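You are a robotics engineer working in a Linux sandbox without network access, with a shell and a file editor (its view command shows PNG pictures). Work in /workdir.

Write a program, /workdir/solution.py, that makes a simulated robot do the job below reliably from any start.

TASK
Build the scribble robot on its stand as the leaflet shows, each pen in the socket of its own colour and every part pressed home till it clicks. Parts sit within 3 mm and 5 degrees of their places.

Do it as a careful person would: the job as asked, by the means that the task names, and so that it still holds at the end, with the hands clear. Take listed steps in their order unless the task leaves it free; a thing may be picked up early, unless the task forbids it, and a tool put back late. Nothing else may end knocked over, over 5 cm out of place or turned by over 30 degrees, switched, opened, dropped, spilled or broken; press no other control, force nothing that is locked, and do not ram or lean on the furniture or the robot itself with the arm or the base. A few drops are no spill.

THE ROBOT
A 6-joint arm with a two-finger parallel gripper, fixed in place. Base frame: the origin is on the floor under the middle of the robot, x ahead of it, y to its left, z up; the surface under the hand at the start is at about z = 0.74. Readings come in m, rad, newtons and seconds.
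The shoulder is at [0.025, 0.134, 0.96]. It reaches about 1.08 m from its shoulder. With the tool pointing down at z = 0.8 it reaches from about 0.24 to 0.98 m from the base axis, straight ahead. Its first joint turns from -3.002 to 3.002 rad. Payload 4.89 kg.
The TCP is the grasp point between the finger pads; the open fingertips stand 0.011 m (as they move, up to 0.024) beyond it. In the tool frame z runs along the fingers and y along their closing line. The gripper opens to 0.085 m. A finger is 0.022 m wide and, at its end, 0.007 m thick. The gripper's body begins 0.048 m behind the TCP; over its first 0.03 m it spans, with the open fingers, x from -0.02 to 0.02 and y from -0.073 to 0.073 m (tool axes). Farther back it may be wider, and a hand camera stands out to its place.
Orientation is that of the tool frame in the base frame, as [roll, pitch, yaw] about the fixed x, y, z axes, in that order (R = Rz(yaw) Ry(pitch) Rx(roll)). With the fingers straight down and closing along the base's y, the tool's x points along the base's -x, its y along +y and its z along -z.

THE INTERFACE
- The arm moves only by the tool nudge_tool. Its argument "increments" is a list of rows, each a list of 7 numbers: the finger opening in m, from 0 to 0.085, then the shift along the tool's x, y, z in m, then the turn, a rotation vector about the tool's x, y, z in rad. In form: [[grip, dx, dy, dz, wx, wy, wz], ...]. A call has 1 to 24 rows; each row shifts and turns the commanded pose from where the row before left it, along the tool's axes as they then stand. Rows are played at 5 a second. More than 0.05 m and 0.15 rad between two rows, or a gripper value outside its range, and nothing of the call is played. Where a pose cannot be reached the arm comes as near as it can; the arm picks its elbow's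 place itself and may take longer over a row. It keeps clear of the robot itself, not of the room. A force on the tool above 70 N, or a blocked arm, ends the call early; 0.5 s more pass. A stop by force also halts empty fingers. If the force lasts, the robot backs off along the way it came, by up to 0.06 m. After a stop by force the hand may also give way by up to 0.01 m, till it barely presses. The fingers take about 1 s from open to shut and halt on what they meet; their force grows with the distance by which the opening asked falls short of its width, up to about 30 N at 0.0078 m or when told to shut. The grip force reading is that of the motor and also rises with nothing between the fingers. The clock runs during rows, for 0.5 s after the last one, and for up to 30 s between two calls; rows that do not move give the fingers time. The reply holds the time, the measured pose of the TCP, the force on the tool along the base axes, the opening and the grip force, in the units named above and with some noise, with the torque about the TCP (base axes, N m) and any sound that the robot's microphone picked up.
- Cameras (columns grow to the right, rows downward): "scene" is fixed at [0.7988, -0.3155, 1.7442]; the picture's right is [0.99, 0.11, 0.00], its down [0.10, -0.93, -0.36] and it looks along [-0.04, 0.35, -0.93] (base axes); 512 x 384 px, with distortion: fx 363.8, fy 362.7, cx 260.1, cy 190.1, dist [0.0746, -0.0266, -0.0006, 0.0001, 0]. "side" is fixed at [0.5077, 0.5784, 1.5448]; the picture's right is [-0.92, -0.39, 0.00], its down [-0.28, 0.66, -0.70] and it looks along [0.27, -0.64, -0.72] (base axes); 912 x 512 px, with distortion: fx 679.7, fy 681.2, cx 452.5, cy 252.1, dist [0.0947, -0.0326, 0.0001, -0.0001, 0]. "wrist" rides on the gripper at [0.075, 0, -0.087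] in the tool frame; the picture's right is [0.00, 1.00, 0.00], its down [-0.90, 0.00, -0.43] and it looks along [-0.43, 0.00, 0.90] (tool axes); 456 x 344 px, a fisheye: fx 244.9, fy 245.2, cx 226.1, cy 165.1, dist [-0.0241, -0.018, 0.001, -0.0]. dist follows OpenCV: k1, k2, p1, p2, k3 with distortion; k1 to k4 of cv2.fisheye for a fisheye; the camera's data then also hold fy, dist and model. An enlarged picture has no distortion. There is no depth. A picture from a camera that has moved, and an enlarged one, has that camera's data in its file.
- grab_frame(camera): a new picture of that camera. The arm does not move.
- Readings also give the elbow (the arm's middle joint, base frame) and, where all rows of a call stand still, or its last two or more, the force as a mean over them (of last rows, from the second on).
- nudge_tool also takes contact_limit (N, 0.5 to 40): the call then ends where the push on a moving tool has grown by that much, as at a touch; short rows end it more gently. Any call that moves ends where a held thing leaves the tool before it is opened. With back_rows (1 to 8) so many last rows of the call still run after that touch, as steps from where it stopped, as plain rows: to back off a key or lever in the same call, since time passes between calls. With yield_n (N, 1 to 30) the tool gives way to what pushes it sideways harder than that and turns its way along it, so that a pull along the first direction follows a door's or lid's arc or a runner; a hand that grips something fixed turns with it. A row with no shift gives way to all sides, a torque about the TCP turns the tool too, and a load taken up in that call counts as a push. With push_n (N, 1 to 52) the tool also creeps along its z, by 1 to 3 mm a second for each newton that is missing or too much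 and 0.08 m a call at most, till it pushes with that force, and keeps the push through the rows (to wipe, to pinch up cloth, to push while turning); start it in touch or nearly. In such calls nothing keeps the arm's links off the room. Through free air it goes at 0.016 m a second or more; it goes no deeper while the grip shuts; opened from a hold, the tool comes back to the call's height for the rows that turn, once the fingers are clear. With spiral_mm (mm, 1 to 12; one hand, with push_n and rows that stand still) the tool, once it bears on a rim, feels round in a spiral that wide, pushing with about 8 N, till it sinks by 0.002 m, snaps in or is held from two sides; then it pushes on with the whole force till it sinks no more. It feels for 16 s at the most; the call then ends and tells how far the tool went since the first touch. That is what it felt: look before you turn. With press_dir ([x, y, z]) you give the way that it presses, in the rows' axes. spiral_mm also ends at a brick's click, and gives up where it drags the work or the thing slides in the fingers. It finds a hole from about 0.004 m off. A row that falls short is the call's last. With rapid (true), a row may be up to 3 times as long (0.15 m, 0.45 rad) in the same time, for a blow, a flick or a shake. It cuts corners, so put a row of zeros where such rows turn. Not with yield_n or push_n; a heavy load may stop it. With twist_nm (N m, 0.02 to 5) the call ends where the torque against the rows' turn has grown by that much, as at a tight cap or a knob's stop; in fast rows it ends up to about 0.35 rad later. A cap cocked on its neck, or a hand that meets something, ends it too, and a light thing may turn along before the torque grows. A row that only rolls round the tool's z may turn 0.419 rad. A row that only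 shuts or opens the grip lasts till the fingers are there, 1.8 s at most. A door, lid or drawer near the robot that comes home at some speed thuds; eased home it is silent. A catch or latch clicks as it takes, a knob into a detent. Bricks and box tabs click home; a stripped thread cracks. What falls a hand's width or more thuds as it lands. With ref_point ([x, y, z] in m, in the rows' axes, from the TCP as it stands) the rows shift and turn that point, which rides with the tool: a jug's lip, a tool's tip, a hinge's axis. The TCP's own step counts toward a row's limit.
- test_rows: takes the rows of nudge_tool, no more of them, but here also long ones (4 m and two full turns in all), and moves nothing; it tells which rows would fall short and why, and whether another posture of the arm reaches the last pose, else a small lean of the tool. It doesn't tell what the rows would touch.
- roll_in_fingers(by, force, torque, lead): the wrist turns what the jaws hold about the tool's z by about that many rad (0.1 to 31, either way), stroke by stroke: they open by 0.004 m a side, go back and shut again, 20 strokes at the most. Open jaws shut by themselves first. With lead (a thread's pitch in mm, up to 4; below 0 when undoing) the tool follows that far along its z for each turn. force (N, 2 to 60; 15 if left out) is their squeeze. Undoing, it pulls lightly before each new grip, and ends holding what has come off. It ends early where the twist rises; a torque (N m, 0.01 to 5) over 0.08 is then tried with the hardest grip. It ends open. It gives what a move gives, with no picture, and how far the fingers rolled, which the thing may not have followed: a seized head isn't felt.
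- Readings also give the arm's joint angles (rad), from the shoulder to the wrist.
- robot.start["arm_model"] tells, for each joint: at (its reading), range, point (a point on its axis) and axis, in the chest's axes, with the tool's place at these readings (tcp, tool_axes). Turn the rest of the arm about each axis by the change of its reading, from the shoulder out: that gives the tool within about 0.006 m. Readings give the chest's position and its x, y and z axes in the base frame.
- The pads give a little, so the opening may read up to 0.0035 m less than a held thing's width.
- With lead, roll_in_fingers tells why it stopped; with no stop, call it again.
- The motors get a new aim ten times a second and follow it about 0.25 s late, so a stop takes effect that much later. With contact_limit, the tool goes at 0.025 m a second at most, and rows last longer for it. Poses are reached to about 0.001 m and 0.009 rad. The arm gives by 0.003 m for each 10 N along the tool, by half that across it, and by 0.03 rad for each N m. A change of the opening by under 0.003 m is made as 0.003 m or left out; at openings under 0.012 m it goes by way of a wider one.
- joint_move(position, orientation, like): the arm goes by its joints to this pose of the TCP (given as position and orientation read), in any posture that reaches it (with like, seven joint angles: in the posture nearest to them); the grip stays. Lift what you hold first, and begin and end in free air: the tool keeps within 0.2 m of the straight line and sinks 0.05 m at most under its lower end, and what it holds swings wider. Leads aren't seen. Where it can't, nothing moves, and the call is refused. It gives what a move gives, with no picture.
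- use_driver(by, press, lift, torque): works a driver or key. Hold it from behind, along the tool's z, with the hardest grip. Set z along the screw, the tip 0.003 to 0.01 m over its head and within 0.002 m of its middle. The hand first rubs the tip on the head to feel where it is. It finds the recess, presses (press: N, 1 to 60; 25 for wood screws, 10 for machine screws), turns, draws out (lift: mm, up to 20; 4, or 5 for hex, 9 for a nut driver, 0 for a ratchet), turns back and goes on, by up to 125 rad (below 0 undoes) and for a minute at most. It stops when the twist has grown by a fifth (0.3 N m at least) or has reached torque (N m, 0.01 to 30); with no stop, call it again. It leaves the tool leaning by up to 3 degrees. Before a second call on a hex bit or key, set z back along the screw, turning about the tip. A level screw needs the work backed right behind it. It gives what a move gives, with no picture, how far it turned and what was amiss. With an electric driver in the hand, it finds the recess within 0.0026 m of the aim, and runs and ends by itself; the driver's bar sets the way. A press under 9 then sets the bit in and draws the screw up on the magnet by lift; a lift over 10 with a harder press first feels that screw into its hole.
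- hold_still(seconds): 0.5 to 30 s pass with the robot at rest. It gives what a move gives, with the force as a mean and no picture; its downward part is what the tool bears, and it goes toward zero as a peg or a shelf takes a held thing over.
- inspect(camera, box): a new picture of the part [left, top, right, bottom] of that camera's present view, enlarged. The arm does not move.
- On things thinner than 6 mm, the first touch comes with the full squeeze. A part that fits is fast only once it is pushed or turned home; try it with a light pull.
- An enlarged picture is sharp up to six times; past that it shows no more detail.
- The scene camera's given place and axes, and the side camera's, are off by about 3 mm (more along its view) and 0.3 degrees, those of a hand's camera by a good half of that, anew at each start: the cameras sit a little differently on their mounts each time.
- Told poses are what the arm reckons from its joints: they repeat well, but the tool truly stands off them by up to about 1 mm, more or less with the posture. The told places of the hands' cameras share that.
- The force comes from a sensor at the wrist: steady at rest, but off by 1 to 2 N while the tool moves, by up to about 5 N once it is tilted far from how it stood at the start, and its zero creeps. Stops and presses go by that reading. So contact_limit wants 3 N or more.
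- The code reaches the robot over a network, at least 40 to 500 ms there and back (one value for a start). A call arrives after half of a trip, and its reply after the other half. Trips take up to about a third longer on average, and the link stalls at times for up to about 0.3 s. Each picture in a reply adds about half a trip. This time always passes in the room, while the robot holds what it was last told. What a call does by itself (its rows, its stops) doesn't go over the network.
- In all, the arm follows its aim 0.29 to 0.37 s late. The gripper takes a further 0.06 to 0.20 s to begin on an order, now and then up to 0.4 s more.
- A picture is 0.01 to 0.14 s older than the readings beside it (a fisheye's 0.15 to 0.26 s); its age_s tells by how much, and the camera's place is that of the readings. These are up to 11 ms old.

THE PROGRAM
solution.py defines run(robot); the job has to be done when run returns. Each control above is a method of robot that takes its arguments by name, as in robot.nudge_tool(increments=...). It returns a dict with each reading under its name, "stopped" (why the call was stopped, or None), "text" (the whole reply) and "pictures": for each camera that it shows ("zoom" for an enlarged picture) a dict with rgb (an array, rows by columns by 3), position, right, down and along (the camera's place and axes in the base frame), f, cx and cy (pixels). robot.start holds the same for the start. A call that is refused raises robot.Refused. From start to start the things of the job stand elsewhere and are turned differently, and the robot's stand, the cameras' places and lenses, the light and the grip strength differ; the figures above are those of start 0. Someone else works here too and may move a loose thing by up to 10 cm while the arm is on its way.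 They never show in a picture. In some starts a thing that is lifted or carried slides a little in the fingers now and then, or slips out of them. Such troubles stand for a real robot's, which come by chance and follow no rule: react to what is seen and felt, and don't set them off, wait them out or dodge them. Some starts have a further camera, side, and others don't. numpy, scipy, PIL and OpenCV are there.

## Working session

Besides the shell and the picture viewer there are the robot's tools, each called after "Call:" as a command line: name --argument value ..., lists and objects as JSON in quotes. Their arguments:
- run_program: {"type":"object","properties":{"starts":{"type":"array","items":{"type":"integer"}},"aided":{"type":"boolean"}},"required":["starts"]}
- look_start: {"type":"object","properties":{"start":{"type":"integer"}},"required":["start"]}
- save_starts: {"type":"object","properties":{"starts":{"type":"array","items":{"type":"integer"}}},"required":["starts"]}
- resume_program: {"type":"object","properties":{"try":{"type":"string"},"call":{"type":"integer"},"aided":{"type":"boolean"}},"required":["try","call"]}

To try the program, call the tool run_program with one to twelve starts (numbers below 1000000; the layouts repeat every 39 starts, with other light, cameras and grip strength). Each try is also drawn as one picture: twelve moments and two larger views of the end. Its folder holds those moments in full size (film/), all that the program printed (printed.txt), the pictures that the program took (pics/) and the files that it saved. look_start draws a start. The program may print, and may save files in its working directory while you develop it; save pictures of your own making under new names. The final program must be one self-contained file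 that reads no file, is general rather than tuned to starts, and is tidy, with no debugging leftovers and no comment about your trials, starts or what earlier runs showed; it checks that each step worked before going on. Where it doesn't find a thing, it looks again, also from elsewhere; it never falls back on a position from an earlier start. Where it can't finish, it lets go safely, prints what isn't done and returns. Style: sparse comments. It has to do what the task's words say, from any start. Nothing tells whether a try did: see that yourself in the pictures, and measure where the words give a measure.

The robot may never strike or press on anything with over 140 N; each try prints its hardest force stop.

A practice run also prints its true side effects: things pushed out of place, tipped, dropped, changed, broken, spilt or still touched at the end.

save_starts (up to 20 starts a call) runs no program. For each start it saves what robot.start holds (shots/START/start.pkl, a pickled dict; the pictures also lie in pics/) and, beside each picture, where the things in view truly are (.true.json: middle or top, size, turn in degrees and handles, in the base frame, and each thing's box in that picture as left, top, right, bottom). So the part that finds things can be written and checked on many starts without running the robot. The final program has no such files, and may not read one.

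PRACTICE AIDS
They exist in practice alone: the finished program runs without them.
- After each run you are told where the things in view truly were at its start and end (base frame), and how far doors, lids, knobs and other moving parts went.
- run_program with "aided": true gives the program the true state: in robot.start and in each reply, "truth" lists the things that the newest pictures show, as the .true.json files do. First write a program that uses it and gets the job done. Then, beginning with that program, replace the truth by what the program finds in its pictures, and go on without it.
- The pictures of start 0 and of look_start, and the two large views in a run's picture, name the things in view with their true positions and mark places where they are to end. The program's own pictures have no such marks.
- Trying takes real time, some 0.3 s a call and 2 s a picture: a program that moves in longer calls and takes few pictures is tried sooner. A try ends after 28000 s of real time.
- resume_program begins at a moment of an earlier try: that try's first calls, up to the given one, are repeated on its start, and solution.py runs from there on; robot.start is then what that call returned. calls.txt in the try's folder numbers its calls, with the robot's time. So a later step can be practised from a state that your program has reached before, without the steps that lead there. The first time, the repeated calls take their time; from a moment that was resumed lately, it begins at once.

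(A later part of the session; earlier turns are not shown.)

```bash
cd /workdir && cat m/a_*.py m/b_*.py
```

```text
"""Builds the scribble robot. Lengths are in mm, poses are 4 x 4 matrices."""
from collections import Counter
from contextlib import suppress
from dataclasses import dataclass, replace
from functools import cached_property
from itertools import chain, compress, islice, product

import cv2
import numpy as np
from numpy.linalg import inv, norm
from scipy.optimize import least_squares
from scipy.spatial import cKDTree
from scipy.spatial.transform import Rotation

UP = np.array([0.0, 0.0, 1.0])


# ---------------------------------------------------------------- poses

def pose(t=(0, 0, 0), w=(0, 0, 0)):
    T = np.eye(4)
    T[:3, :3] = Rotation.from_rotvec(np.array(w, float)).as_matrix()
    T[:3, 3] = t
    return T


def shift(x=0.0, y=0.0, z=0.0):
    return pose((x, y, z))


def turn(x=0.0, y=0.0, z=0.0):
    return pose(w=(x, y, z))


def placed(T, t):
    T = T.copy()
    T[:3, 3] = t
    return T


def apply(T, points):
    return np.asarray(points, float) @ T[:3, :3].T + T[:3, 3]


def rotvec(T):
    return Rotation.from_matrix(T[:3, :3]).as_rotvec()


def about(point, T):
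    return shift(*point) @ T @ shift(*-np.asarray(point))


def unit(v):
    return v / norm(v, axis=-1, keepdims=True)


def heading(T):
    return np.arctan2(T[1, 0], T[0, 0])


def lean(T):
    return np.arccos(np.clip(T[2, 2], -1, 1))


def upright(T):
    return pose(T[:3, 3], (0, 0, heading(T)))


def pointing_down(t, yaw, tilt=0.0):
    return pose(t, (0, 0, yaw)) @ turn(x=np.pi) @ turn(y=tilt)


def between(A, B, s):
    return placed(A @ pose(w=s * rotvec(inv(A) @ B)), A[:3, 3] + s * (B[:3, 3] - A[:3, 3]))


def line(A, B, step):
    return [between(A, B, s) for s in np.linspace(0, 1, int(norm(A[:3, 3] - B[:3, 3]) / step) + 2)]


def lattice(*axes):
    return np.stack(np.meshgrid(*axes, indexing="ij"), -1).reshape(-1, len(axes)).astype(float)


def span(reach, step):
    n = int(np.ceil(reach / step))
    return np.arange(-n, n + 1) * step


# ---------------------------------------------------------------- shapes

def disc(r, n=32):
    a = (np.arange(n) + 0.5) * 2 * np.pi / n
    return r * np.stack([np.cos(a), np.sin(a)], 1)


def rect(a, b):
    return np.array([[a, b], [-a, b], [-a, -b], [a, -b]]) / 2


def flatted(r, half):
    a = np.linspace(-1, 1, 10) * np.arcsin(half / r)
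    arc = r * np.stack([np.cos(a), np.sin(a)], 1)
    return np.vstack([arc, -arc])


class Solid:
    """A convex body lofted through outlines at rising heights, with marks on its top."""

    def __init__(self, rings, at=(0, 0), paint=None, marks=()):
        def lifted(outline, z):
            return np.c_[outline + at, np.full(len(outline), z)]

        def flat(x):
            return x.reshape(-1, 3)

        V = np.array([lifted(outline, z) for z, outline in rings])
        onward = np.roll(V, -1, 1)
        sides = unit(np.cross(onward[:-1] - V[:-1], V[1:] - V[:-1]))
        cap = np.broadcast_to(UP, V[:1].shape)
        faces = np.concatenate([-cap, sides, cap])
        edges = [np.stack([V, onward, faces[:-1], faces[1:]]),
                 np.stack([V[:-1], V[1:], sides, np.roll(sides, 1, 1)])]
        for outline in marks:
            M = lifted(outline, rings[-1][0])
            edges.append(np.stack([M, np.roll(M, -1, 0), 0 * M + UP, 0 * M + UP]))
        self.a, self.b, self.left, self.right = np.hstack([e.reshape(4, -1, 3) for e in edges])
        self.sharp = (self.left * self.right).sum(1) < 0.85
        self.sharp[len(self.a) - sum(map(len, marks)):] = True
        self.normals = np.vstack([flat(sides), UP, -UP])
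        self.offsets = np.r_[(flat(sides) * flat(V[:-1])).sum(1), V[-1, 0, 2], -V[0, 0, 2]]
        self.corners, self.paint = flat(V), paint
        self.middle = (self.corners.min(0) + self.corners.max(0)) / 2
        self.radius = norm(self.corners - self.middle, axis=1).max()

    def hides(self, points, eye):
        hidden = (unit(points - eye) @ (self.middle - eye)) ** 2 > norm(self.middle - eye) ** 2 - self.radius ** 2
        near = points[hidden] @ self.normals.T - self.offsets + 0.05
        far = eye @ self.normals.T - self.offsets + 0.05
        t = near / (near - far + 1e-12)
        enter = np.where(near > 0, np.where(far > 0, 2, t), 0).max(1)
        leave = np.where((near <= 0) & (far > 0), t, 1).min(1)
        hidden[hidden] = enter < leave
        return hidden

    def outline(self, eye, gap):
        """Evenly spaced points, and their directions, on the edges that face the eye."""
        front1 = ((eye - self.a) * self.left).sum(1) > 0
        front2 = ((eye - self.a) * self.right).sum(1) > 0
        shown = (front1 != front2) | (self.sharp & front1)
        return self.on_edges(shown, gap)

    def on_edges(self, chosen, gap):
        a, along = self.a[chosen], (self.b - self.a)[chosen]
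        length = norm(along, axis=1)
        ends = np.cumsum(length)
        s = np.arange(gap / 2, length.sum(), gap)
        i = np.searchsorted(ends, s)
        direction = along[i] / length[i, None]
        return a[i] + direction * (s - ends[i] + length[i])[:, None], direction

    @cached_property
    def skin(self):
        """Points spread over the surface, and the outward normal at each."""
        low, high = self.corners.min(0), self.corners.max(0)
        step = np.clip(norm(high - low) / 14, 0.8, 4)
        P = lattice(*[np.linspace(a, b, int((b - a) / step) + 3)[1:-1] for a, b in zip(low, high)])
        height = P @ self.normals.T - self.offsets
        face, height = height.argmax(1), height.max(1)
        keep = (height < 0) & (height > -1.2 * step)
        N = self.normals[face[keep]]
        return P[keep] - N * height[keep, None], N

    @cached_property
    def surface(self):
        P = np.vstack([self.on_edges(self.sharp, 1.5)[0], self.skin[0], self.corners])
        return P[np.unique(np.round(P / 2), axis=0, return_index=True)[1]]


def cylinder(r, z0, z1, bevel=0.0, **more):
    top = [(z1, disc(r - bevel))] if bevel else []
    return Solid([(z0, disc(r)), (z1 - bevel, disc(r))] + top, **more)


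def lathe(*profile, **more):
    return Solid([(z, disc(r)) for z, r in profile], **more)


def block(a, b, z0, z1, bevel=0.0, **more):
    top = [(z1, rect(a - 2 * bevel, b - 2 * bevel))] if bevel else []
    return Solid([(z0, rect(a, b)), (z1 - bevel, rect(a, b))] + top, **more)


def corners(solids):
    return np.vstack([s.corners for s in solids])


def surface(bodies):
    """Points all over some bodies; a body is a list of solids with its pose."""
    return np.vstack([apply(T, s.surface) for solids, T in bodies for s in solids])


def unhidden(points, eye, bodies, own=None):
    free = np.ones(len(points), bool)
    for solids, T in bodies:
        back = inv(T)
        P, E = apply(back, points), apply(back, eye)
        for solid in solids:
            if solid is not own and free.any():
                free[free] = ~solid.hides(P[free], E)
    return free


def visible_edges(solids, T, eye, gap, blockers):
    found = []
    for solid in solids:
        edge = np.stack(solid.outline(apply(inv(T), eye), gap))
        found.append(edge[:, unhidden(apply(T, edge[0]), eye, [(solids, T)], solid)])
    edges = np.hstack(found)
    return edges[:, unhidden(apply(T, edges[0]), eye, blockers)]


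def visible_paint(solids, T, eye, blockers, count=24):
    found = []
    for solid in solids:
        if solid.paint:
            P, N = solid.skin
            lit = N @ T[2, :3] > 0.7 if solid.paint == "steel" else True
            P = P[lit & ((unit(apply(inv(T), eye) - P) * N).sum(1) > 0.35)]
            P = P[np.random.default_rng(0).permutation(len(P))[:3 * count]]
            P = P[unhidden(apply(T, P), eye, [(solids, T), *blockers], solid)]
            if len(P) > 2:
                found.append((solid.paint, P[:count]))
    return found


def distance_to_boxes(points, boxes, T):
    """How far the nearest point is from boxes at pose T, each given by its low and high corner."""
    P = apply(inv(T), points)
    P = P[((P > boxes.min((0, 1)) - 5) & (P < boxes.max((0, 1)) + 5)).all(1)][:, None]
    return np.maximum(boxes[:, 0] - P, P - boxes[:, 1]).max(2).min(initial=5)


def distance_to_solids(points, solids, T):
    P = apply(inv(T), points)
    return min((P[norm(P - s.middle, axis=1) < s.radius + 5] @ s.normals.T - s.offsets).max(1).min(initial=5)
               for s in solids)


def box_corners(boxes):
    return (boxes[:, :1] + lattice([0, 1], [0, 1], [0, 1]) * (boxes[:, 1:] - boxes[:, :1])).reshape(-1, 3)

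# ---------------------------------------------------------------- pictures

def sample(image, q):
    flat = np.asarray(q, "f4").reshape(-1, 2)
    rows = np.pad(flat, ((0, -len(flat) % 1024), (0, 0))).reshape(-1, 1024, 2)
    values = cv2.remap(image, rows, None, cv2.INTER_LINEAR).reshape(-1, *image.shape[2:])
    return values[:len(flat)].reshape(*q.shape[:-1], *image.shape[2:])


# hue from and to (degrees), saturation from and to, brightness from and to
PAINTS = {
    "board": (85, 130, 0.2, 0.7, 0.1, 9), "wood": (20, 55, 0.15, 0.55, 0.3, 9),
    "white": (-99, 400, -1, 0.22, 0.33, 9), "black": (-99, 400, -1, 2, -1, 0.36),
    "steel": (-99, 400, -1, 0.22, 0.33, 9),     # only where it faces up and mirrors the ceiling
    "red": (-15, 14, 0.38, 2, 0.12, 9), "orange": (14, 35, 0.54, 2, 0.15, 9),
    "yellow": (36, 62, 0.6, 2, 0.15, 9), "green": (133, 160, 0.33, 2, 0.1, 9),
    "teal": (159, 202, 0.3, 2, 0.1, 9), "blue": (206, 240, 0.38, 2, 0.12, 9),
    "purple": (248, 305, 0.28, 2, 0.12, 9),
}


def camera_pose(picture):
    T = np.eye(4)
    T[:3] = np.array([picture[k] for k in ("right", "down", "along", "position")], float).T
    T[:3, 3] *= 1000
    return T


class View:
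    """A picture, with the camera's pose, its colour balance and the bodies in front of it."""

    def __init__(self, picture, T=None, balance=1.0, blockers=(), gain=1.0):
        self.picture, self.balance, self.blockers = picture, balance, list(blockers)
        self.T = camera_pose(picture) if T is None else T
        self.rgb = picture["rgb"].astype("f4") * gain
        self.size = np.array(self.rgb.shape[1::-1])
        self.maps = {}

    @property
    def eye(self):
        return self.T[:3, 3]

    def project(self, points):
        c = self.picture
        q = apply(inv(self.T), points)
        depth = np.maximum(q[..., 2], 1e-3)
        x, y = q[..., 0] / depth, q[..., 1] / depth
        if c.get("model") == "fisheye":
            r = np.hypot(x, y) + 1e-12
            a = np.arctan(r)
            s = a * np.polyval([*c["dist"][::-1], 1], a * a) / r
            x, y = x * s, y * s
        elif "dist" in c:
            k1, k2, _, _, k3 = c["dist"]
            s = np.polyval([k3, k2, k1, 1], np.minimum(x * x + y * y, 1.5))
            x, y = x * s, y * s
        return np.stack([c["f"] * x + c["cx"], c.get("fy", c["f"]) * y + c["cy"]], -1)

    def shows(self, q):
        return ((q > 3) & (q < self.size - 4)).all(-1)

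    def pixels_per_mm(self, point):
        return self.picture["f"] / max(apply(inv(self.T), point)[2], 1.0)

    def across(self, points, directions):
        """Where edge points lie in the picture, and the edges' normals there."""
        q = self.project(points)
        n = (self.project(points + 0.1 * directions) - q)[:, ::-1] * [1, -1]
        return q, n / (norm(n, axis=1, keepdims=True) + 1e-12)

    @cached_property
    def smooth(self):
        return cv2.GaussianBlur(self.rgb, (0, 0), 0.7)

    @cached_property
    def hsv(self):
        hsv = cv2.cvtColor((self.smooth * self.balance / 255).astype("f4"), cv2.COLOR_RGB2HSV)
        hsv[..., 0] = (hsv[..., 0] + 30) % 360 - 30
        return hsv

    def paint(self, name):
        """How well each pixel fits a paint, from 0 to 1."""
        if name not in self.maps:
            low, high = np.reshape(PAINTS[name], (3, 2)).T
            inside = np.minimum(self.hsv - low, high - self.hsv) / (8, 0.12, 0.1) + 0.5
            self.maps[name] = np.clip(inside, 0, 1).prod(2).astype("f4")
        return self.maps[name]

    def paint_besides(self, paint, known, margin):
        share = self.paint(paint).copy()
        for solids, T in known:
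            for solid in solids:
                P = apply(T, solid.middle + (solid.corners - solid.middle) * (1 + margin / solid.radius))
                if apply(inv(self.T), P)[:, 2].min() > 20:
                    cv2.fillConvexPoly(share, cv2.convexHull(self.project(P).astype("i4")), 0)
        return share

    def blobs(self, paint, near, known):
        """Where a paint shows in small patches, not stripes, that are none of the known bodies."""
        share, zoom = self.paint_besides(paint, known, 3), self.pixels_per_mm(near)
        fine, wide = (cv2.GaussianBlur(share, (0, 0), size * zoom) for size in (5, 30))
        stripes = [np.minimum(np.roll(fine, d, (0, 1)), np.roll(fine, -d, (0, 1)))
                   for d in disc(32 * zoom, 24)[:12].round().astype(int)]
        return fine - np.maximum(wide, np.max(stripes, 0))

    def edge_maps(self, scale):
        """The strength of edges in eight directions, from 0 to 1, in a shrunken picture."""
        if scale not in self.maps:
            small = cv2.resize(self.rgb, None, fx=scale, fy=scale, interpolation=cv2.INTER_AREA)
            gy, gx = np.gradient(cv2.GaussianBlur(small, (0, 0), 0.7), axis=(0, 1))
            g = np.array([norm(gx * np.cos(a) + gy * np.sin(a), axis=2) for a in np.arange(8) * np.pi / 8])
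            g = np.maximum(g - np.roll(g, 4, 0), 0)
            self.maps[scale] = (g / (g + 10)).astype("f4")
        return self.maps[scale]

    def paint_met(self, solids, T, offsets):
        shares = [sample(self.paint(name), self.project(apply(T, P) + offsets[:, None])).mean(1)
                  for name, P in visible_paint(solids, T, self.eye, self.blockers)]
        return np.mean(shares or [np.zeros(len(offsets))], 0)

    def edges_met(self, solids, T, offsets, scale):
        gap = 3 / (scale * self.pixels_per_mm(apply(T, solids[0].middle)))
        P, D = visible_edges(solids, T, self.eye, gap, self.blockers)
        if len(P) < 8:
            return np.zeros(len(offsets))
        every = max(1, len(P) // 150)
        P, D = apply(T, P[::every]), D[::every] @ T[:3, :3].T
        n = self.across(P, D)[1]
        way = np.round(np.arctan2(n[:, 1], n[:, 0]) * 8 / np.pi).astype(int) % 8
        q = (self.project(P + offsets[:, None]) + 0.5) * scale - 0.5
        return sum(sample(self.edge_maps(scale)[k], q[:, way == k]).sum(1) for k in set(way)) / len(P)

    def nearest_edges(self, q, n, reach):
        d = span(reach + 1.5, 0.5)
        line = q[:, None] + d[:, None] * n[:, None]
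        side = n[:, None, ::-1] * [1, -1]
        profile = sum(sample(self.smooth, line + k * side) for k in (-1, 0, 1)) / 3
        g = norm(profile[:, 2:] - profile[:, :-2], axis=2)
        before, g, after, d = g[:, :-2], g[:, 1:-1], g[:, 2:], d[2:-2]
        merit = np.sqrt(g) * ((g >= before) & (g > after) & (g > 3)) * np.exp(-1.4 * (d / reach) ** 2)
        best = np.arange(len(q)), merit.argmax(1)
        before, g, after = before[best], g[best], after[best]
        offset = d[best[1]] + 0.25 * (before - after) / np.minimum(before - 2 * g + after, -1e-6)
        weight = np.minimum(g / 12, 1) * (merit[best] > 0) * self.shows(q)
        return q + np.clip(offset, -reach - 1, reach + 1)[:, None] * n, weight


def match(views, solids, poses, offsets, step, painted=True):
    """The best of the poses, each tried at all offsets, by paint and edges; with its score."""
    middle, best = apply(poses[0], solids[0].middle), (poses[0], 0.0)
    scales = [min(1.0, 1.3 / (step * view.pixels_per_mm(middle))) for view in views]
    for T in poses:
        paint = np.ones(len(offsets))
        if painted:
            paint = np.mean([view.paint_met(solids, T, offsets) for view in views], 0)
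        likely = np.flatnonzero(paint > 0.6 * max(paint.max(), best[1]))
        if len(likely):
            edges = [view.edges_met(solids, T, offsets[likely], scale) for view, scale in zip(views, scales)]
            score = np.sqrt(paint[likely] * np.mean(edges, 0))
            if score.max() > best[1]:
                best = shift(*offsets[likely[score.argmax()]]) @ T, float(score.max())
    return best


def fit(views, solids, T, sigma, reach, frame=None):
    """Lays the model's edges on the pictures'; gives the pose and the share of edges met.

    sigma says how far the pose may stray along and about the axes of frame.
    """
    frame = T if frame is None else frame
    x, local, one = np.zeros(6), inv(frame) @ T, np.eye(6)

    def body(x):
        return frame @ pose(*np.reshape(x * sigma, (2, 3))) @ local

    for stage in range(7):
        rows, B = [], body(x)
        for view in views:
            zoom = view.pixels_per_mm(frame[:3, 3])
            pixels = [*np.geomspace(max(reach * zoom, 2.5), 2.5, 5), 2.0, 2.0][stage]
            P, D = visible_edges(solids, B, view.eye, 4 / zoom, view.blockers)
            q, n = view.across(apply(B, P), D @ B[:3, :3].T)
            shown = view.shows(q)
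            if shown.sum() < 12:
                return T, 0.0
            P, n = P[shown], n[shown]
            q, weight = view.nearest_edges(q[shown], n, pixels)
            misses = [((view.project(apply(body(x + e), P)) - q) * n).sum(1) for e in (0, *1e-3 * one)]
            rows.append(np.c_[weight, np.full(len(P), pixels), np.transpose(misses)])
        weight, pixels, r, *varied = np.vstack(rows).T
        J, step = 1e3 * (varied - r).T, np.zeros(6)
        for _ in range(8):
            w = 0.1 * weight / (1 + ((r + J @ step) / (0.35 * pixels)) ** 2) ** 2
            step = -np.linalg.solve(J.T @ (J * w[:, None]) + one, J.T @ (w * r) + x)
        x = x + step
    return body(x), float(np.mean((weight > 0.3) & (np.abs(r + J @ step) < 1.2)))


def from_above(view, paint, xs, ys, z):
    """A paint's map, drawn on a level grid at height z."""
    q = view.project(lattice(xs, ys, [z]).reshape(len(xs), len(ys), 3))
    return sample(view.paint(paint), q) * view.shows(q)
```

```bash
cd /workdir && cat m/c_*.py m/d_*.py
```

```text
# ---------------------------------------------------------------- the kit

TABLE = 740.0
BOARD = np.array([600.0, 290.0, 25.0])
ON_STAND = shift(0, 10, 59)     # the deck in the frame of the board's top
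OVERHEAD = 122.0                # nothing on the board is higher than this
PEN_SOCKETS = {"purple": (-42, 42), "green": (42, 42), "blue": (42, -42), "red": (-42, -42)}

# The deck's frame lies on its top, with y toward the battery's socket.
DECK = [
    Solid([(-6, disc(75, 96)), (0, disc(75, 96))], paint="wood"),
    block(25.8, 20.8, 0, 13, marks=[rect(23.3, 18.3)]),
    block(32.3, 23.3, 0, 20, at=(0, 50), marks=[rect(29.8, 20.8)]),
    *[cylinder(7, 0, 11, at=(x, 0), paint="black", marks=[disc(4.2)]) for x in (-54, 54)],
    *[cylinder(7, 0, 11, at=(x, -52), paint="black", marks=[disc(3.45)]) for x in (-7, 7)],
    *[cylinder(10.5, 0, 12, at=at, paint=c, marks=[disc(7.5)]) for c, at in PEN_SOCKETS.items()],
]
STAND = [block(169, 19, -59, -0.5), block(19, 169, -59, -0.5)]
LEAFLET = [Solid([(0, rect(420, 2)), (265, rect(420, 2) + (0, 151))], paint="white")]


def finger_reach(gap):
    return np.sqrt(57 ** 2 - max(gap / 2 - 5, 0) ** 2) - 32.7


def fingers(gap):
    tip, solids = finger_reach(gap), []
    for side in (-1, 1):
        solids.append(block(22.6, 7.6, tip - 38, tip + 0.3, at=(0, side * (gap / 2 + 3.5))))
        solids.append(block(28, 40, -60, tip - 12, at=(0, side * (gap / 2 + 24))))
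    return solids


def hand_boxes(narrow, wide):
    """Boxes round the hand and its camera in the tool's frame, for all openings between two."""
    tip, inner, y = finger_reach(narrow), narrow / 2, wide / 2
    finger = np.array([[(-11, inner, tip - 38), (11, y + 7, tip)],
                       [(-14, inner + 2, tip - 50), (14, y + 22, tip - 14)],
                       [(-20, inner + 2, -50), (20, y + 40, tip - 42)]])
    body = [[(-23, -75, -80), (23, 75, -46)], [(-48, -75, -200), (48, 75, -76)],
            [(40, -28, -128), (103, 28, -67)], [(-83, -38, -165), (-40, 38, -106)]]
    return np.sort(np.vstack([finger, finger * (1, -1, 1), body]), axis=1)


@dataclass
class Grasp:
    tool: np.ndarray    # the tool's pose in the part's frame
    width: float
    opening: float
    rough: bool = False     # the part will turn as the fingers close


@dataclass(eq=False)
class Kind:
    solids: list        # in a frame that lies on the board while the part is in its holder
    turns: int          # how many turns about z look alike; 0 if it is round
    holds: list         # a point between the pads (x, z), the jaws' turn about z, the width there
    nose: float         # height of the end that goes in first
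    depth: float        # how far that end goes in
    holder: list
    stands: bool = False
    drop: float = 0.0       # slanting fingers may have to let it go this far above the board
    play: float = 0.003     # how far it may lean in its holder

    @property
    def rim(self):
        """How far it has to rise to come out of its holder."""
        return max([0, *(solid.corners[:, 2].max() - self.nose for solid in self.holder)])

    @cached_property
    def sides(self):
        """Its poses on the plane z = 0: upright, on one flank or another, upside down."""
        other = turn(y=np.pi / 2) if self.turns == 2 else turn(x=-np.pi / 2)
        sides = [turn(), turn(x=np.pi / 2), other, turn(x=np.pi)]
        return [shift(*-apply(S, self.solids[0].middle)[:2], -apply(S, corners(self.solids))[:, 2].min()) @ S
                for S in (sides if self.turns else sides[:2])]

    def alike(self, T):
        """The poses that come to the same as T; a standing part keeps its way round unless it is round."""
        if self.turns:
            return [T, T @ turn(z=np.pi)] if self.turns == 2 and lean(T) > 0.3 else [T]
        level = np.arctan2(T[2, 1], T[2, 0]) if lean(T) > 0.3 else 0
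        return [T @ turn(z=level + a) for a in sorted(np.radians(range(-150, 181, 30)), key=abs)]

    @cached_property
    def grasps(self):
        """All grasps, the straight and deep ones first."""
        bites = (6, 0), (4, 0), (2, 0), (4, 3), (4, -3), (3, 6), (3, -6), (1.5, 6), (1.5, -6), (2, 8), (2, -8)
        tilts = np.radians(np.arange(-175, 181, 5))
        found = []
        for rank, (x, z, spin, width) in enumerate(self.holds):
            for side, tilt in lattice([0, np.pi] if self.turns else [0], tilts):
                hold = pointing_down((x, 0, z), spin + side, tilt)
                for deep, aside in bites:
                    tool = hold @ shift(aside, 0, deep - finger_reach(width))
                    cost = abs(tilt) + 0.3 * rank + 0.05 * side + 0.06 * (6 - deep) + 0.02 * abs(aside)
                    found += [(cost, Grasp(tool, width, width + 14)), (cost + 0.25, Grasp(tool, width, width + 7))]
        return [grasp for _, grasp in sorted(found, key=lambda f: f[0])]

    @cached_property
    def fingertips(self):
        return np.array([grasp.tool @ shift(z=finger_reach(grasp.width)) for grasp in self.grasps])


CAN, CAN_END, CROSSWISE = flatted(10, 7.5), flatted(9.2, 6.7), np.pi / 2
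MOTOR = Kind([
    Solid([(24.2, CAN), (25, CAN_END)], paint="steel", marks=[disc(1.05, 12) + (x, 0) for x in (-6.2, 6.2)]),
    Solid([(5, CAN), (24.2, CAN)], paint="steel"), Solid([(0, CAN_END), (0.8, CAN), (5, CAN)]),
    cylinder(3, 25, 26.9), cylinder(1, 26.9, 34.1),
], 2, [(0, 21.5, 0, 15), (0, 21.5, CROSSWISE, 20), (0, 13, 0, 15), (0, 13, CROSSWISE, 20)], 0, 13, [], True)
WEIGHT = Kind([
    cylinder(6, 10.6, 22.6, 1, paint="orange"), cylinder(6.5, 11.6, 22.6, 0.7, at=(17.9, 0), paint="yellow"),
    block(10.4, 11.9, 12.8, 20.5, at=(9.7, 0), paint="orange"),
], 1, [(0, 17.5, 0, 12), (9.2, 17, CROSSWISE, 30.4), (17.9, 17, 0, 13)], 10.6, 6.5,
    [cylinder(4, 0, 10.5), cylinder(1, 10.5, 16.5), cylinder(4, 0, 11.5, at=(18, 0))], True, drop=11)
SWITCH = Kind([
    block(26, 16, 12.1, 24.5, 0.8, paint="white"), cylinder(5, 24.5, 28.5, 0.8, paint="red"),
    *[cylinder(2, 3, 12.1, at=(x, 0)) for x in (-7, 7)],
], 2, [(0, 19, 0, 16), (0, 19, CROSSWISE, 26)], 3, 8, [cylinder(7, 0, 11, at=(x, 0)) for x in (-7, 7)])
LAMP = Kind([
    cylinder(7, 10.8, 21.8, 0.6, paint="yellow"),
    lathe((21.8, 6.5), (26.5, 6.35), (30.3, 5.6), (30.9, 5.15), (33.5, 2.55), paint="yellow"),
    cylinder(2.75, 2.3, 10.8),
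], 0, [(0, 18.5, 0, 14)], 2, 9, [cylinder(8.2, 0, 10.5)])
BATTERY = Kind([
    Solid([(z, rect(26.5 - b, 17.5 - b)) for z, b in ((2.8, 2.4), (4, 0), (46.8, 0), (48, 2.4))], paint="teal"),
    *[cylinder(3.2, 0, 2.8, at=(x, 0)) for x in (-6.35, 6.35)],
], 2, [(0, 32, 0, 17.5), (0, 40, 0, 17.5), (0, 38, CROSSWISE, 26.5), (0, 20, CROSSWISE, 26.5)], 0, 20,
    [block(37.7, 28.7, 0, 10)], True)


def pen(colour):
    return Kind([
        lathe((70, 8), (104, 8), (108, 7), paint=colour), cylinder(6, 40, 70, paint="white"),
        cylinder(6, 30, 40), lathe((0, 1.3), (18.2, 6), (30, 6)),
    ], 0, [(0, 88, 0, 16), (0, 98, 0, 16), (0, 52, 0, 12), (0, 30, 0, 12)], 0, 70,
        [cylinder(11.5, 0, 41.9)], play=0.04)


@dataclass(eq=False)
class Part:
    name: str
    kind: Kind
    seat: np.ndarray            # its place in the deck's frame
    T: np.ndarray = None        # where it lies; None while it is lost or in the hand
    home: np.ndarray = None     # its holder's place in the board's frame
    examined: bool = False      # its pose comes from a close look from several sides
    stops: tuple = ()           # where it has been put down on the way
    fitted: bool = False


def leaflet_steps():
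    return [
        Part("motor", MOTOR, shift()),
        Part("weight", WEIGHT, shift(z=17)),
        Part("switch", SWITCH, shift(y=-52)),
        Part("first lamp", LAMP, shift(x=54)),
        Part("second lamp", LAMP, shift(x=-54)),
        Part("battery", BATTERY, shift(y=50)),
        *[Part(f"{c} pen", pen(c), shift(*at, -58)) for c, at in PEN_SOCKETS.items()],
    ]


# ---------------------------------------------------------------- finding things in pictures

def find_deck(view):
    """The deck is a wooden disc on the green board; its sockets tell how it is turned."""
    z, cell = TABLE + BOARD[2] + ON_STAND[2, 3], 4
    xs, ys = np.arange(100, 1250, cell), np.arange(-750, 750, cell)
    r = norm(lattice(span(112, cell), span(112, cell)), axis=1).reshape(57, 57)

    def mean(paint, mask):
        return cv2.filter2D(from_above(view, paint, xs, ys, z), -1, mask / mask.sum())

    merit = mean("wood", r < 72) * mean("board", (r > 82) & (r < 112)) ** 2
    i, j = np.unravel_index(merit.argmax(), merit.shape)
    poses = [pose((xs[i], ys[j], z), (0, 0, a)) for a in np.radians(np.arange(0, 360, 6))]
    return match([view], DECK, poses, lattice(span(14, 2), span(14, 2), [0]), 2)


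def find_leaflet(view, board):
    """The leaflet stands behind the board and leans away from it."""
    poses = [board @ pose((0, 230, -BOARD[2]), (0, 0, a)) for a in span(0.35, 0.04)]
    T, _ = match([view], LEAFLET, poses, lattice(span(200, 8), span(70, 8), [0]) @ board[:3, :3].T, 8)
    return match([view], LEAFLET, [T @ turn(z=a) for a in span(0.04, 0.01)], lattice(span(10, 2), span(10, 2), [0]), 3)


def peaks(points, merit, least, apart):
    """The points of most merit, the best first."""
    points, merit = points[merit > least], merit[merit > least]
    while len(points):
        best = points[merit.argmax()]
        yield best
        far = norm(points - best, axis=1) > apart
        points, merit = points[far], merit[far]


def find_standing(kind, view, board, known):
    """Poses on the board, with scores, at which a part of this kind seems to stand upright."""
    key = kind.solids[0]
    grid = lattice(span(BOARD[0] / 2, 2), span(BOARD[1] / 2, 2), [key.middle[2]])
    grid = grid[norm(grid[:, :2] - ON_STAND[:2, 3], axis=1) > 90]
    merit = sample(view.blobs(key.paint, board[:3, 3], known), view.project(apply(board, grid)))
    yaws = np.radians(np.arange(-90, 360 / kind.turns - 90, 15)) if kind.turns else [0]
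    for x, y, z in islice(peaks(grid, merit, 0.12, 22), 8):
        poses = [board @ pose((x, y, 0), (0, 0, a)) for a in yaws]
        T, score = match([view], kind.solids, poses, lattice(span(16, 1.3), span(16, 1.3), [0]), 1.3)
        ring = apply(T, np.c_[disc(28), np.full(32, z)])
        yield T, score * (1 - sample(view.paint(key.paint), view.project(ring)).mean()) ** 2


def right_way_round(solids, views, T):
    """Battery and weight have much the same outline both ways up, but only their tops are plain."""
    body = solids[0]
    flip, vote = about(body.middle, turn(x=np.pi)), 0.0
    low = body.corners.min(0)
    face = lattice(span(0.5, 0.1), span(0.5, 0.1), [1])
    for view, (sign, S) in product(views, ((1, T), (-1, T @ flip))):
        P = apply(S, face * low)
        facing = unit(P.mean(0) - view.eye) @ S[:3, 2]
        if facing > 0.25 and unhidden(P, view.eye, view.blockers).all():
            colours = sample(view.smooth, view.project(P))
            roughness = (colours - face @ np.linalg.pinv(face) @ colours).std()
            vote += sign * facing ** 2 * np.clip(np.log(roughness / 3 + 0.01), -1, 1)
    return T if vote >= 0 else T @ flip


def find_lying(kind, views, spot, floors):
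    """The pose of a part whose paint shows near a spot, flat on a floor or propped up; with a score."""
    solids, paint, middle = kind.solids, kind.solids[0].paint, kind.solids[0].middle
    for view in views:
        alike = [([s for s in others if s.paint == paint], T) for others, T in view.blockers]
        view.maps[paint] = view.paint_besides(paint, alike, 1)
    grid = spot + lattice(*[span(21, 1.5)] * 3)
    shown = np.mean([sample(view.paint(paint), view.project(grid)) for view in views], 0)
    spot = np.average(grid, 0, shown ** 6 + 1e-6)

    def likeliest(starts, offsets, axes, count):
        """Tries each start at all yaws, then improves the best ones, free along and about some axes."""
        found = [match(views, solids, [about(spot, turn(z=a)) @ S for a in yaws], offsets, 2.4)
                 for S in starts for yaws in np.radians(range(0, 360, 15)).reshape(2, -1)]
        turns = np.unique(lattice(*[[-1, 0, 1]] * 3) * axes[1], axis=0)
        for T, _ in sorted(found, key=lambda f: -f[1])[:count]:
            for angle, step in ((0.25, 1.8), (0.15, 1.4), (0.08, 1.0), (0.04, 0.6)):
                poses = [about(apply(T, middle), pose(w=angle * w)) @ T for w in turns if np.abs(w).sum() < 3]
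                T, _ = match(views, solids, poses, lattice(*[span(2 * step * a, step) for a in axes[0]]), step)
            yield T

    def refined(T):
        for sigma, reach in ((0.1, 1.5), (0.06, 0.6)):
            T, share = fit(views, solids, T, (2, 2, 2, sigma, sigma, sigma), reach, shift(*apply(T, middle)))
        sunk = apply(T, corners(solids))[:, 2].min() < min(floors) - 3
        return T, 0.0 if sunk else np.sqrt(share * match(views, solids, [T], np.zeros((1, 3)), 0.5)[1])

    flat = [shift(*spot[:2], z) @ side for side in kind.sides for z in floors]
    leaning = [turn(x=a * np.pi) for a in (0, 0.25, 0.4, 0.6)] + [turn(y=a * np.pi) for a in (0.4, 0.6) if kind.turns]
    propped = [shift(*spot) @ S @ shift(*-middle) for S in leaning]
    poses = [*likeliest(flat, lattice(span(18, 2), span(18, 2), [0]), ((1, 1, 0), (0, 0, 1)), 10),
             *likeliest(propped, lattice(span(9, 2.4), span(9, 2.4), span(14, 2.4)), np.ones((2, 3)), 4)]
    T, score = max(map(refined, poses), key=lambda f: f[1])
    return refined(right_way_round(solids, views, T)) if kind in (BATTERY, WEIGHT) else (T, score)

# ---------------------------------------------------------------- the arm

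class Trouble(Exception):
    """A step did not work and has to be taken up again."""


def tool_pose(reading):
    T = np.eye(4)
    T[:3, :3] = Rotation.from_euler("xyz", reading["orientation"]).as_matrix()
    return placed(T, np.array(reading["position"]) * 1000)


class Kinematics:
    def __init__(self, start):
        model, chest = start["arm_model"], np.array(start["chest axes"])
        self.used = norm(model["axis"], axis=1) > 0.5
        self.zero = np.array(model["at"])[self.used]
        self.limits = np.array(model["range"])[self.used].T
        self.points = (np.array(model["point"])[self.used] @ chest + start["chest position"]) * 1000
        self.axes = np.array(model["axis"])[self.used] @ chest
        self.tool = tool_pose(start)

    def forward(self, q):
        T, points, axes = np.eye(4), [], []
        for point, axis, angle in zip(self.points, self.axes, q - self.zero):
            points.append(apply(T, point))
            axes.append(T[:3, :3] @ axis)
            T = T @ pose(point, axis * angle) @ shift(*-point)
        return T @ self.tool, np.array(points), np.array(axes)

    def wrist(self, q):
        """The middles of the three wrist joints in the tool's frame."""
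        T, points, _ = self.forward(q)
        return apply(inv(T), points[3:])

    def solve(self, goal):
        """Joint angles for a pose in the arm's first posture; None if it is out of reach."""
        q = self.zero.copy()
        for _ in range(50):
            T, points, axes = self.forward(q)
            miss = np.r_[goal[:3, 3] - T[:3, 3], 300 * rotvec(goal @ inv(T))]
            if norm(miss) < 0.3:
                q[5] = (q[5] + np.pi) % (2 * np.pi) - np.pi
                inside = (q > self.limits[0] + 0.06).all() and (q < self.limits[1] - 0.06).all()
                return q if inside and q[2] > 0.3 and np.sin(q[4]) * np.sin(self.zero[4]) > 0.3 else None
            J = np.c_[np.cross(axes, T[:3, 3] - points), 300 * axes].T
            step = J.T @ np.linalg.solve(J @ J.T + 100 * np.eye(6), miss)
            q += step * min(1, 0.4 / np.abs(step).max())
            q[2] = max(q[2], 0.05)
        return None


class Arm:
    """Keeps track of the commanded pose (aim) as well as the measured one (T)."""

    def __init__(self, robot):
        self.robot = robot
        self.kinematics = Kinematics(robot.start)
        self.clicked, self.opening, self.balance = False, 85.0, 1.0
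        self.take(robot.start)
        self.aim = self.T
        self.lens = robot.grab_frame(camera="wrist")["pictures"]["wrist"]
        self.told_mount = self.mount = inv(self.T) @ camera_pose(self.lens)

    def take(self, reading):
        self.T = tool_pose(reading)
        self.gap = reading["finger_gap"] * 1000
        self.force = np.array(reading["contact_force"])
        self.joints = np.array(reading["joint angles"])[self.kinematics.used]
        self.clicked |= any("heard" in line and ("snap" in line or "click" in line)
                            for line in reading["text"].splitlines())
        return not reading["stopped"]

    def nudge(self, steps, **options):
        rows = [[self.opening / 1000, *(S[:3, 3] / 1000).tolist(), *rotvec(S).tolist()] for S in steps]
        return self.take(self.robot.nudge_tool(increments=rows, **options))

    def move(self, *goals, speed=35.0, rest=0, **options):
        """Goes through the poses in straight lines; False if something stopped it."""
        path = [self.aim]
        for goal in goals:
            start = path[-1]
            rows = max(norm(goal[:3, 3] - start[:3, 3]) / speed, norm(rotvec(inv(start) @ goal)) / 0.13)
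            rows = int(rows) + 1
            path += [between(start, goal, (i + 1) / rows) for i in range(rows)]
        path += path[-1:] * rest
        for i in range(0, len(path) - 1, 24):
            leg = path[i:i + 25]
            arrived = self.nudge([inv(A) @ B for A, B in zip(leg, leg[1:])], **options)
            self.aim = leg[-1]
            if not arrived:
                passed = [T for A, B in zip(leg, leg[1:]) for T in line(A, B, 0.2)]
                self.aim = min(passed, key=lambda T: norm(T[:3, 3] - self.T[:3, 3]))
                if "contact_limit" not in options or self.gap < 4:
                    self.aim = self.T
                return False
        if not options and norm(self.force) < 4:
            if norm(self.aim[:3, 3] - self.T[:3, 3]) > 1.5:
                self.aim = placed(self.aim, self.T[:3, 3])
            if norm(rotvec(inv(self.aim) @ self.T)) > 0.015:
                self.aim = placed(self.T, self.aim[:3, 3])
        return True

    def jaws(self, opening):
        self.opening = opening
        self.nudge([np.eye(4)] * 2)

    def look(self, around=None, radius=0.0, blockers=(), gain=1.0):
        """A picture of the wrist camera: the whole view, or an enlarged one round some points."""
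        if around is None:
            reply = self.robot.grab_frame(camera="wrist")
        else:
            whole, around = View(self.lens, self.T @ self.mount), np.reshape(around, (-1, 3))
            q, margin = whole.project(around), radius * whole.pixels_per_mm(around.mean(0))
            middle = (q.min(0) + q.max(0)) / 2
            half = np.clip(np.ptp(q, axis=0).max() / 2 + margin, 38, 125)
            middle = np.clip(middle, half, whole.size - half)
            reply = self.robot.inspect(camera="wrist", box=[int(v) for v in (*middle - half, *middle + half)])
        picture = reply["pictures"]["wrist" if around is None else "zoom"]
        self.T = placed(camera_pose(picture) @ inv(self.told_mount), self.T[:3, 3])
        return View(picture, self.T @ self.mount, self.balance, [(fingers(self.gap), self.T), *blockers], gain)
```

```bash
cd /workdir && cat m/e_*.py
```

```text
# ---------------------------------------------------------------- planning

WRIST_RADIUS = 62.0


class Room:
    """What is known to stand where."""

    def __init__(self, kinematics):
        self.kinematics, self.parts = kinematics, leaflet_steps()
        self.deck = self.board = None
        self.leaflet = None     # its foot's pose and its width; till it is seen, it may be anywhere behind the board

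    def follow_deck(self):
        """Moves the board, and what lies on it, to where the deck now is."""
        board = upright(self.deck) @ inv(ON_STAND)
        for part in self.parts:
            if part.T is not None:
                part.T = board @ inv(self.board) @ part.T
        self.board = board

    def other_parts(self, part):
        return [(p.kind.solids, self.deck @ p.seat if p.fitted else p.T)
                for p in self.parts if p is not part and p.T is not None]

    def bodies(self, without=None):
        holders = [(p.kind.holder, self.board @ p.home) for p in self.parts if p.home is not None and p.kind.holder]
        return [(DECK, self.deck), (STAND, self.deck), *holders, *self.other_parts(without)]

    def above_ground(self, points):
        """How high points are over the board or, beside it, over the table."""
        P = apply(inv(self.board), points)
        return P[..., 2] + BOARD[2] * (np.abs(P[..., :2]) > BOARD[:2] / 2).any(-1)

    def floors(self, point):
        """The heights of the table, board and deck on which a part seen near a point may lie."""
        off_board = (np.abs(apply(inv(self.board), point)[:2]) - BOARD[:2] / 2).max()
        over_deck = norm(point[:2] - self.deck[:2, 3]) < 90 and point[2] > self.deck[2, 3] - 15
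        top = self.board[2, 3]
        return list(compress((top - BOARD[2], top, self.deck[2, 3]), (off_board > -70, off_board < 20, over_deck)))

    def resting_points(self, part):
        """A grid of the points at which a lost part may be: low over the ground, or held up by something."""
        grid = apply(self.board, lattice(span(520, 5), span(230, 5), np.arange(-19, 105, 6)))
        height, things = self.above_ground(grid), cKDTree(surface(self.bodies(part))[:, :2])
        propped = np.isfinite(things.query(grid[:, :2], distance_upper_bound=30)[0])
        return grid[(height > 0) & ((height < 28) | propped)]

    def under_deck(self, kind, T):
        P = apply(inv(self.deck) @ T, corners(kind.solids))
        return P[:, 2].max() < 0 and norm(P[:, :2], axis=1).min() < 79

    def gain(self, point):
        """How much a picture of a point has to be brightened: it is dark under the deck."""
        x, y, z = apply(inv(self.deck), point)
        return 2.5 if np.hypot(x, y) < 85 and z < -20 else 1.0

    def in_socket(self, part, T):
        kind, off = part.kind, inv(self.deck @ part.seat) @ T
        return (off[2, 3] < kind.depth - 3 and norm(apply(off, (0, 0, kind.nose))[:2]) < 3 and lean(off) < 0.15
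                and (kind.turns != 1 or abs(heading(off)) < 0.07))

    def pushed_clear(self, T, joints, outline, height=OVERHEAD):
        """The nearest pose that has hand and wrist so high above the board, and short of the leaflet."""
        P = apply(T, np.vstack([outline, self.kinematics.wrist(joints)]))
        radius = np.r_[np.zeros(len(outline)), [WRIST_RADIUS] * 3]
        rise = max(0, self.board[2, 3] + height - (P[:, 2] - radius).min()) * UP
        leaflet, width = self.leaflet or (self.board @ shift(0, BOARD[1] / 2 + 20, -BOARD[2]), 2 * BOARD[0])
        x, y, z = apply(inv(leaflet), P + rise).T
        near = (np.abs(x) - radius < width / 2 + 50) & (z - radius < 285)
        beyond = (y + 1.15 * radius + 10 - 0.55 * z)[near].max(initial=0)
        return shift(*(rise - beyond * leaflet[:3, 1])) @ T


@dataclass
class Route:
    T: np.ndarray       # the part's pose
    grasp: Grasp
    back: float         # the open hand comes down this far back along its fingers
    out: np.ndarray     # the level shift after which the part can go straight up


class Planner:
    """Finds grasps of one part that are in reach and keep clear of everything else."""

    def __init__(self, room, part):
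        self.room, self.part, self.kind = room, part, part.kind
        self.routes, self.prospects = {}, {}
        rim = block(*BOARD[:2], -1, 0)
        self.things = surface(room.bodies(part))
        self.cloud = np.vstack([self.things, apply(room.board, rim.on_edges(rim.sharp, 5)[0])])
        self.own = surface([(part.kind.solids, np.eye(4))])

    def clear(self, tools, boxes):
        return all(self.room.above_ground(apply(tool, box_corners(boxes))).min() > 1
                   and distance_to_boxes(self.cloud, boxes, tool) > 0.3 for tool in tools)

    def clear_way_up(self, tool, via, boxes):
        top = shift(z=max(0, self.room.board[2, 3] + OVERHEAD - via[2, 3])) @ via
        return self.clear(line(tool, via, 8) + line(via, top, 12), boxes)

    def in_reach(self, tool, outline):
        room, kinematics = self.room, self.room.kinematics
        joints = kinematics.solve(tool)
        if joints is None or not np.allclose(room.pushed_clear(tool, joints, outline, -99), tool):
            return False
        wrist = apply(tool, kinematics.wrist(joints))
        free = min(wrist[:, 2].min() - room.board[2, 3], norm(self.things - wrist[:, None], axis=2).min())
        return free > WRIST_RADIUS and kinematics.solve(room.pushed_clear(tool, joints, outline)) is not None

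    def way_in(self, tool, boxes):
        """How far back along its fingers the hand comes down to get to a pose; None if it cannot."""
        outline = box_corners(boxes)
        if self.clear([tool], boxes) and self.in_reach(tool, outline):
            for back in (45, 25, 80):
                start = tool @ shift(z=-back)
                if self.clear_way_up(tool, start, boxes) and self.in_reach(start, outline):
                    return back
        return None

    def slides_freely(self, T, way, give):
        gaps = [distance_to_solids(self.things, self.kind.solids, S) for S in line(T, shift(*way) @ T, 4)]
        return min(gaps) > min(gaps[0], 0) - give

    def ways_out(self, T, tool):
        if not self.room.under_deck(self.kind, T):
            yield np.zeros(3)
            return
        outward = unit((tool[:3, 3] - self.room.deck[:3, 3]) * (1, 1, 0))
        for distance, angle in product(range(10, 100, 10), (0, 0.5, -0.5, 1, -1)):
            out = apply(turn(z=angle), distance * outward + 3 * UP)
            if not self.room.under_deck(self.kind, shift(*out) @ T) and self.slides_freely(T, out, 0.5):
                yield out

    def route(self, T, grasp):
        """How the hand gets to the part at T and away with it; None if it cannot."""
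        tool, boxes = T @ grasp.tool, hand_boxes(grasp.width, grasp.opening)
        back = self.way_in(tool, boxes)
        for out in self.ways_out(T, tool) if back else ():
            if self.clear_way_up(tool, shift(*out) @ tool, boxes):
                return Route(T, grasp, back, out)
        return None

    def downward(self, T):
        """Which grasps of the part at T have the fingers point downward, close about level and miss the ground."""
        across, closing, along, middle = (T @ self.kind.fingertips)[:, :3].transpose(2, 0, 1)
        low = self.room.above_ground(np.array([middle - 11 * across, middle + 11 * across])).min(0)
        return (along[:, 2] < -0.48) & (np.abs(closing[:, 2]) < 0.45) & (low > 1)

    def first_route(self, poses, usable, i):
        grasp = self.kind.grasps[i]
        for T in compress(poses, usable[:, i]):
            key = T.tobytes(), i
            if key not in self.routes:
                pinched = distance_to_boxes(self.own, hand_boxes(grasp.width, grasp.width), grasp.tool)
                self.routes[key] = self.route(T, grasp) if pinched > -0.4 else None
            if self.routes[key]:
                return self.routes[key]
        return None

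    def link(self, start, goal, tries):
        """The routes at both ends for the best grasp that takes the part from one pose to another."""
        starts, goals = self.kind.alike(start), self.kind.alike(goal)
        at_start, at_goal = (np.array([self.downward(T) for T in poses]) for poses in (starts, goals))
        picks = ((i, self.first_route(starts, at_start, i)) for i in np.flatnonzero(at_start.any(0) & at_goal.any(0)))
        for i, pick in islice(((i, pick) for i, pick in picks if pick), tries):
            put = self.first_route(goals, at_goal, i)
            if put:
                return pick, put
        return None

    def to_seat(self, start, tries):
        if self.kind.stands and lean(start) > 0.3:
            return None
        return self.link(start, self.room.deck @ self.part.seat, tries)

    def free_places(self, sides):
        """Poses on free patches of the board, other than those in which the part has been left before."""
        grid = apply(self.room.board, lattice(span(220, 20), span(80, 20), [0]))
        free = cKDTree(self.things[:, :2]).query(grid[:, :2])[0]
        patches = list(islice(peaks(grid, np.minimum(free, 80) - 0.03 * norm(grid[:, :2], axis=1), -99, 70), 4))
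        for side, patch, yaw in product(sides, patches, np.radians(range(0, 360, 30))):
            T = pose(patch, (0, 0, yaw)) @ shift(*-apply(side, self.own).mean(0)[:2], self.kind.drop) @ side
            new = all(norm(T[:3, 3] - S[:3, 3]) + 40 * norm(rotvec(inv(T) @ S)) > 30 for S in self.part.stops)
            if new and distance_to_solids(self.things, self.kind.solids, T) > 4:
                yield T

    @cached_property
    def places(self):
        """Where the part can be left; its holder serves for one that cannot stand by itself."""
        kind, home = self.kind, self.part.home
        if kind.stands:
            return list(self.free_places(kind.sides))
        return [*self.free_places(kind.sides[1:]), *([] if home is None else [self.room.board @ home])]

    def leads_to_seat(self, place):
        """Whether the part gets from a place to its seat, at once or after being turned upright in stages."""
        key, T = place.tobytes(), shift(z=-self.kind.drop) @ place
        if key not in self.prospects:
            higher = [S for S in self.places if self.kind.stands and S[2, 2] > T[2, 2] + 0.5]
            self.prospects[key] = bool(self.to_seat(T, 60)) or any(
                self.link(T, S, 30) and self.leads_to_seat(S) for S in higher)
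        return self.prospects[key]

    def plan(self):
        """Routes to the seat or, failing that, to a place where the part can be taken better."""
        start, last_resort = self.part.T, None
        routes = self.to_seat(start, 200)
        if routes:
            return *routes, True
        for place in self.places:
            routes = self.link(start, place, 30)
            if routes and self.leads_to_seat(place):
                return *routes, False
            last_resort = last_resort or routes
        routes = last_resort or self.pinch_out()
        return routes and (*routes, False)

    def pinches(self):
        """Rough grasps from all sides, the narrow and square ones first."""
        T, found = self.part.T, []
        floor = apply(T, self.own)[:, 2].min()
        middles = apply(T, [self.own.mean(0), *(s.middle for s in self.kind.solids if s.radius > 9)])
        for tilt, yaw, middle, along in product(span(1.2, 0.3), np.radians(range(0, 360, 15)), middles, span(10, 5)):
            at = apply(pose(middle, (0, 0, yaw)), (along, 0, -4))
            at[2] = max(at[2], floor + 2 + 11 * abs(np.sin(tilt)))
            tips = inv(T) @ pointing_down(at, yaw, tilt)
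            x, y, z = apply(inv(tips), self.own).T
            covered, firmly = y[(np.abs(x) < 11) & (z < 0)], y[(np.abs(x) < 9) & (z < -2)]
            on_button = self.kind is SWITCH and abs(tips[2, 1]) > 0.5
            if len(firmly) and np.ptp(firmly) > 9 and np.ptp(covered) < 55 and not on_button:
                width = np.ptp(covered)
                tool = tips @ shift(0, covered.min() + width / 2, -finger_reach(width))
                cost = abs(tilt) + 0.05 * width + 0.4 * (width - np.ptp(firmly)) + 0.02 * norm([x.mean(), y.mean()])
                found.append((cost, Grasp(tool, width, width + 8, rough=True)))
        return [grasp for _, grasp in sorted(found, key=lambda f: f[0])]

    def pinch_out(self):
        """Routes that take the part, just as it lies, to where there is more room."""
        T = self.part.T
        as_it_lies = shift(z=-apply(T, self.own)[:, 2].min()) @ T
        places = list(self.free_places([as_it_lies]))
        for grasp in self.pinches():
            if distance_to_boxes(self.own, hand_boxes(grasp.opening, grasp.opening), grasp.tool) > 1:
                pick = self.route(T, grasp)
                put = pick and next(filter(None, (self.route(place, grasp) for place in places)), None)
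                if put:
                    return pick, put
        return None
```

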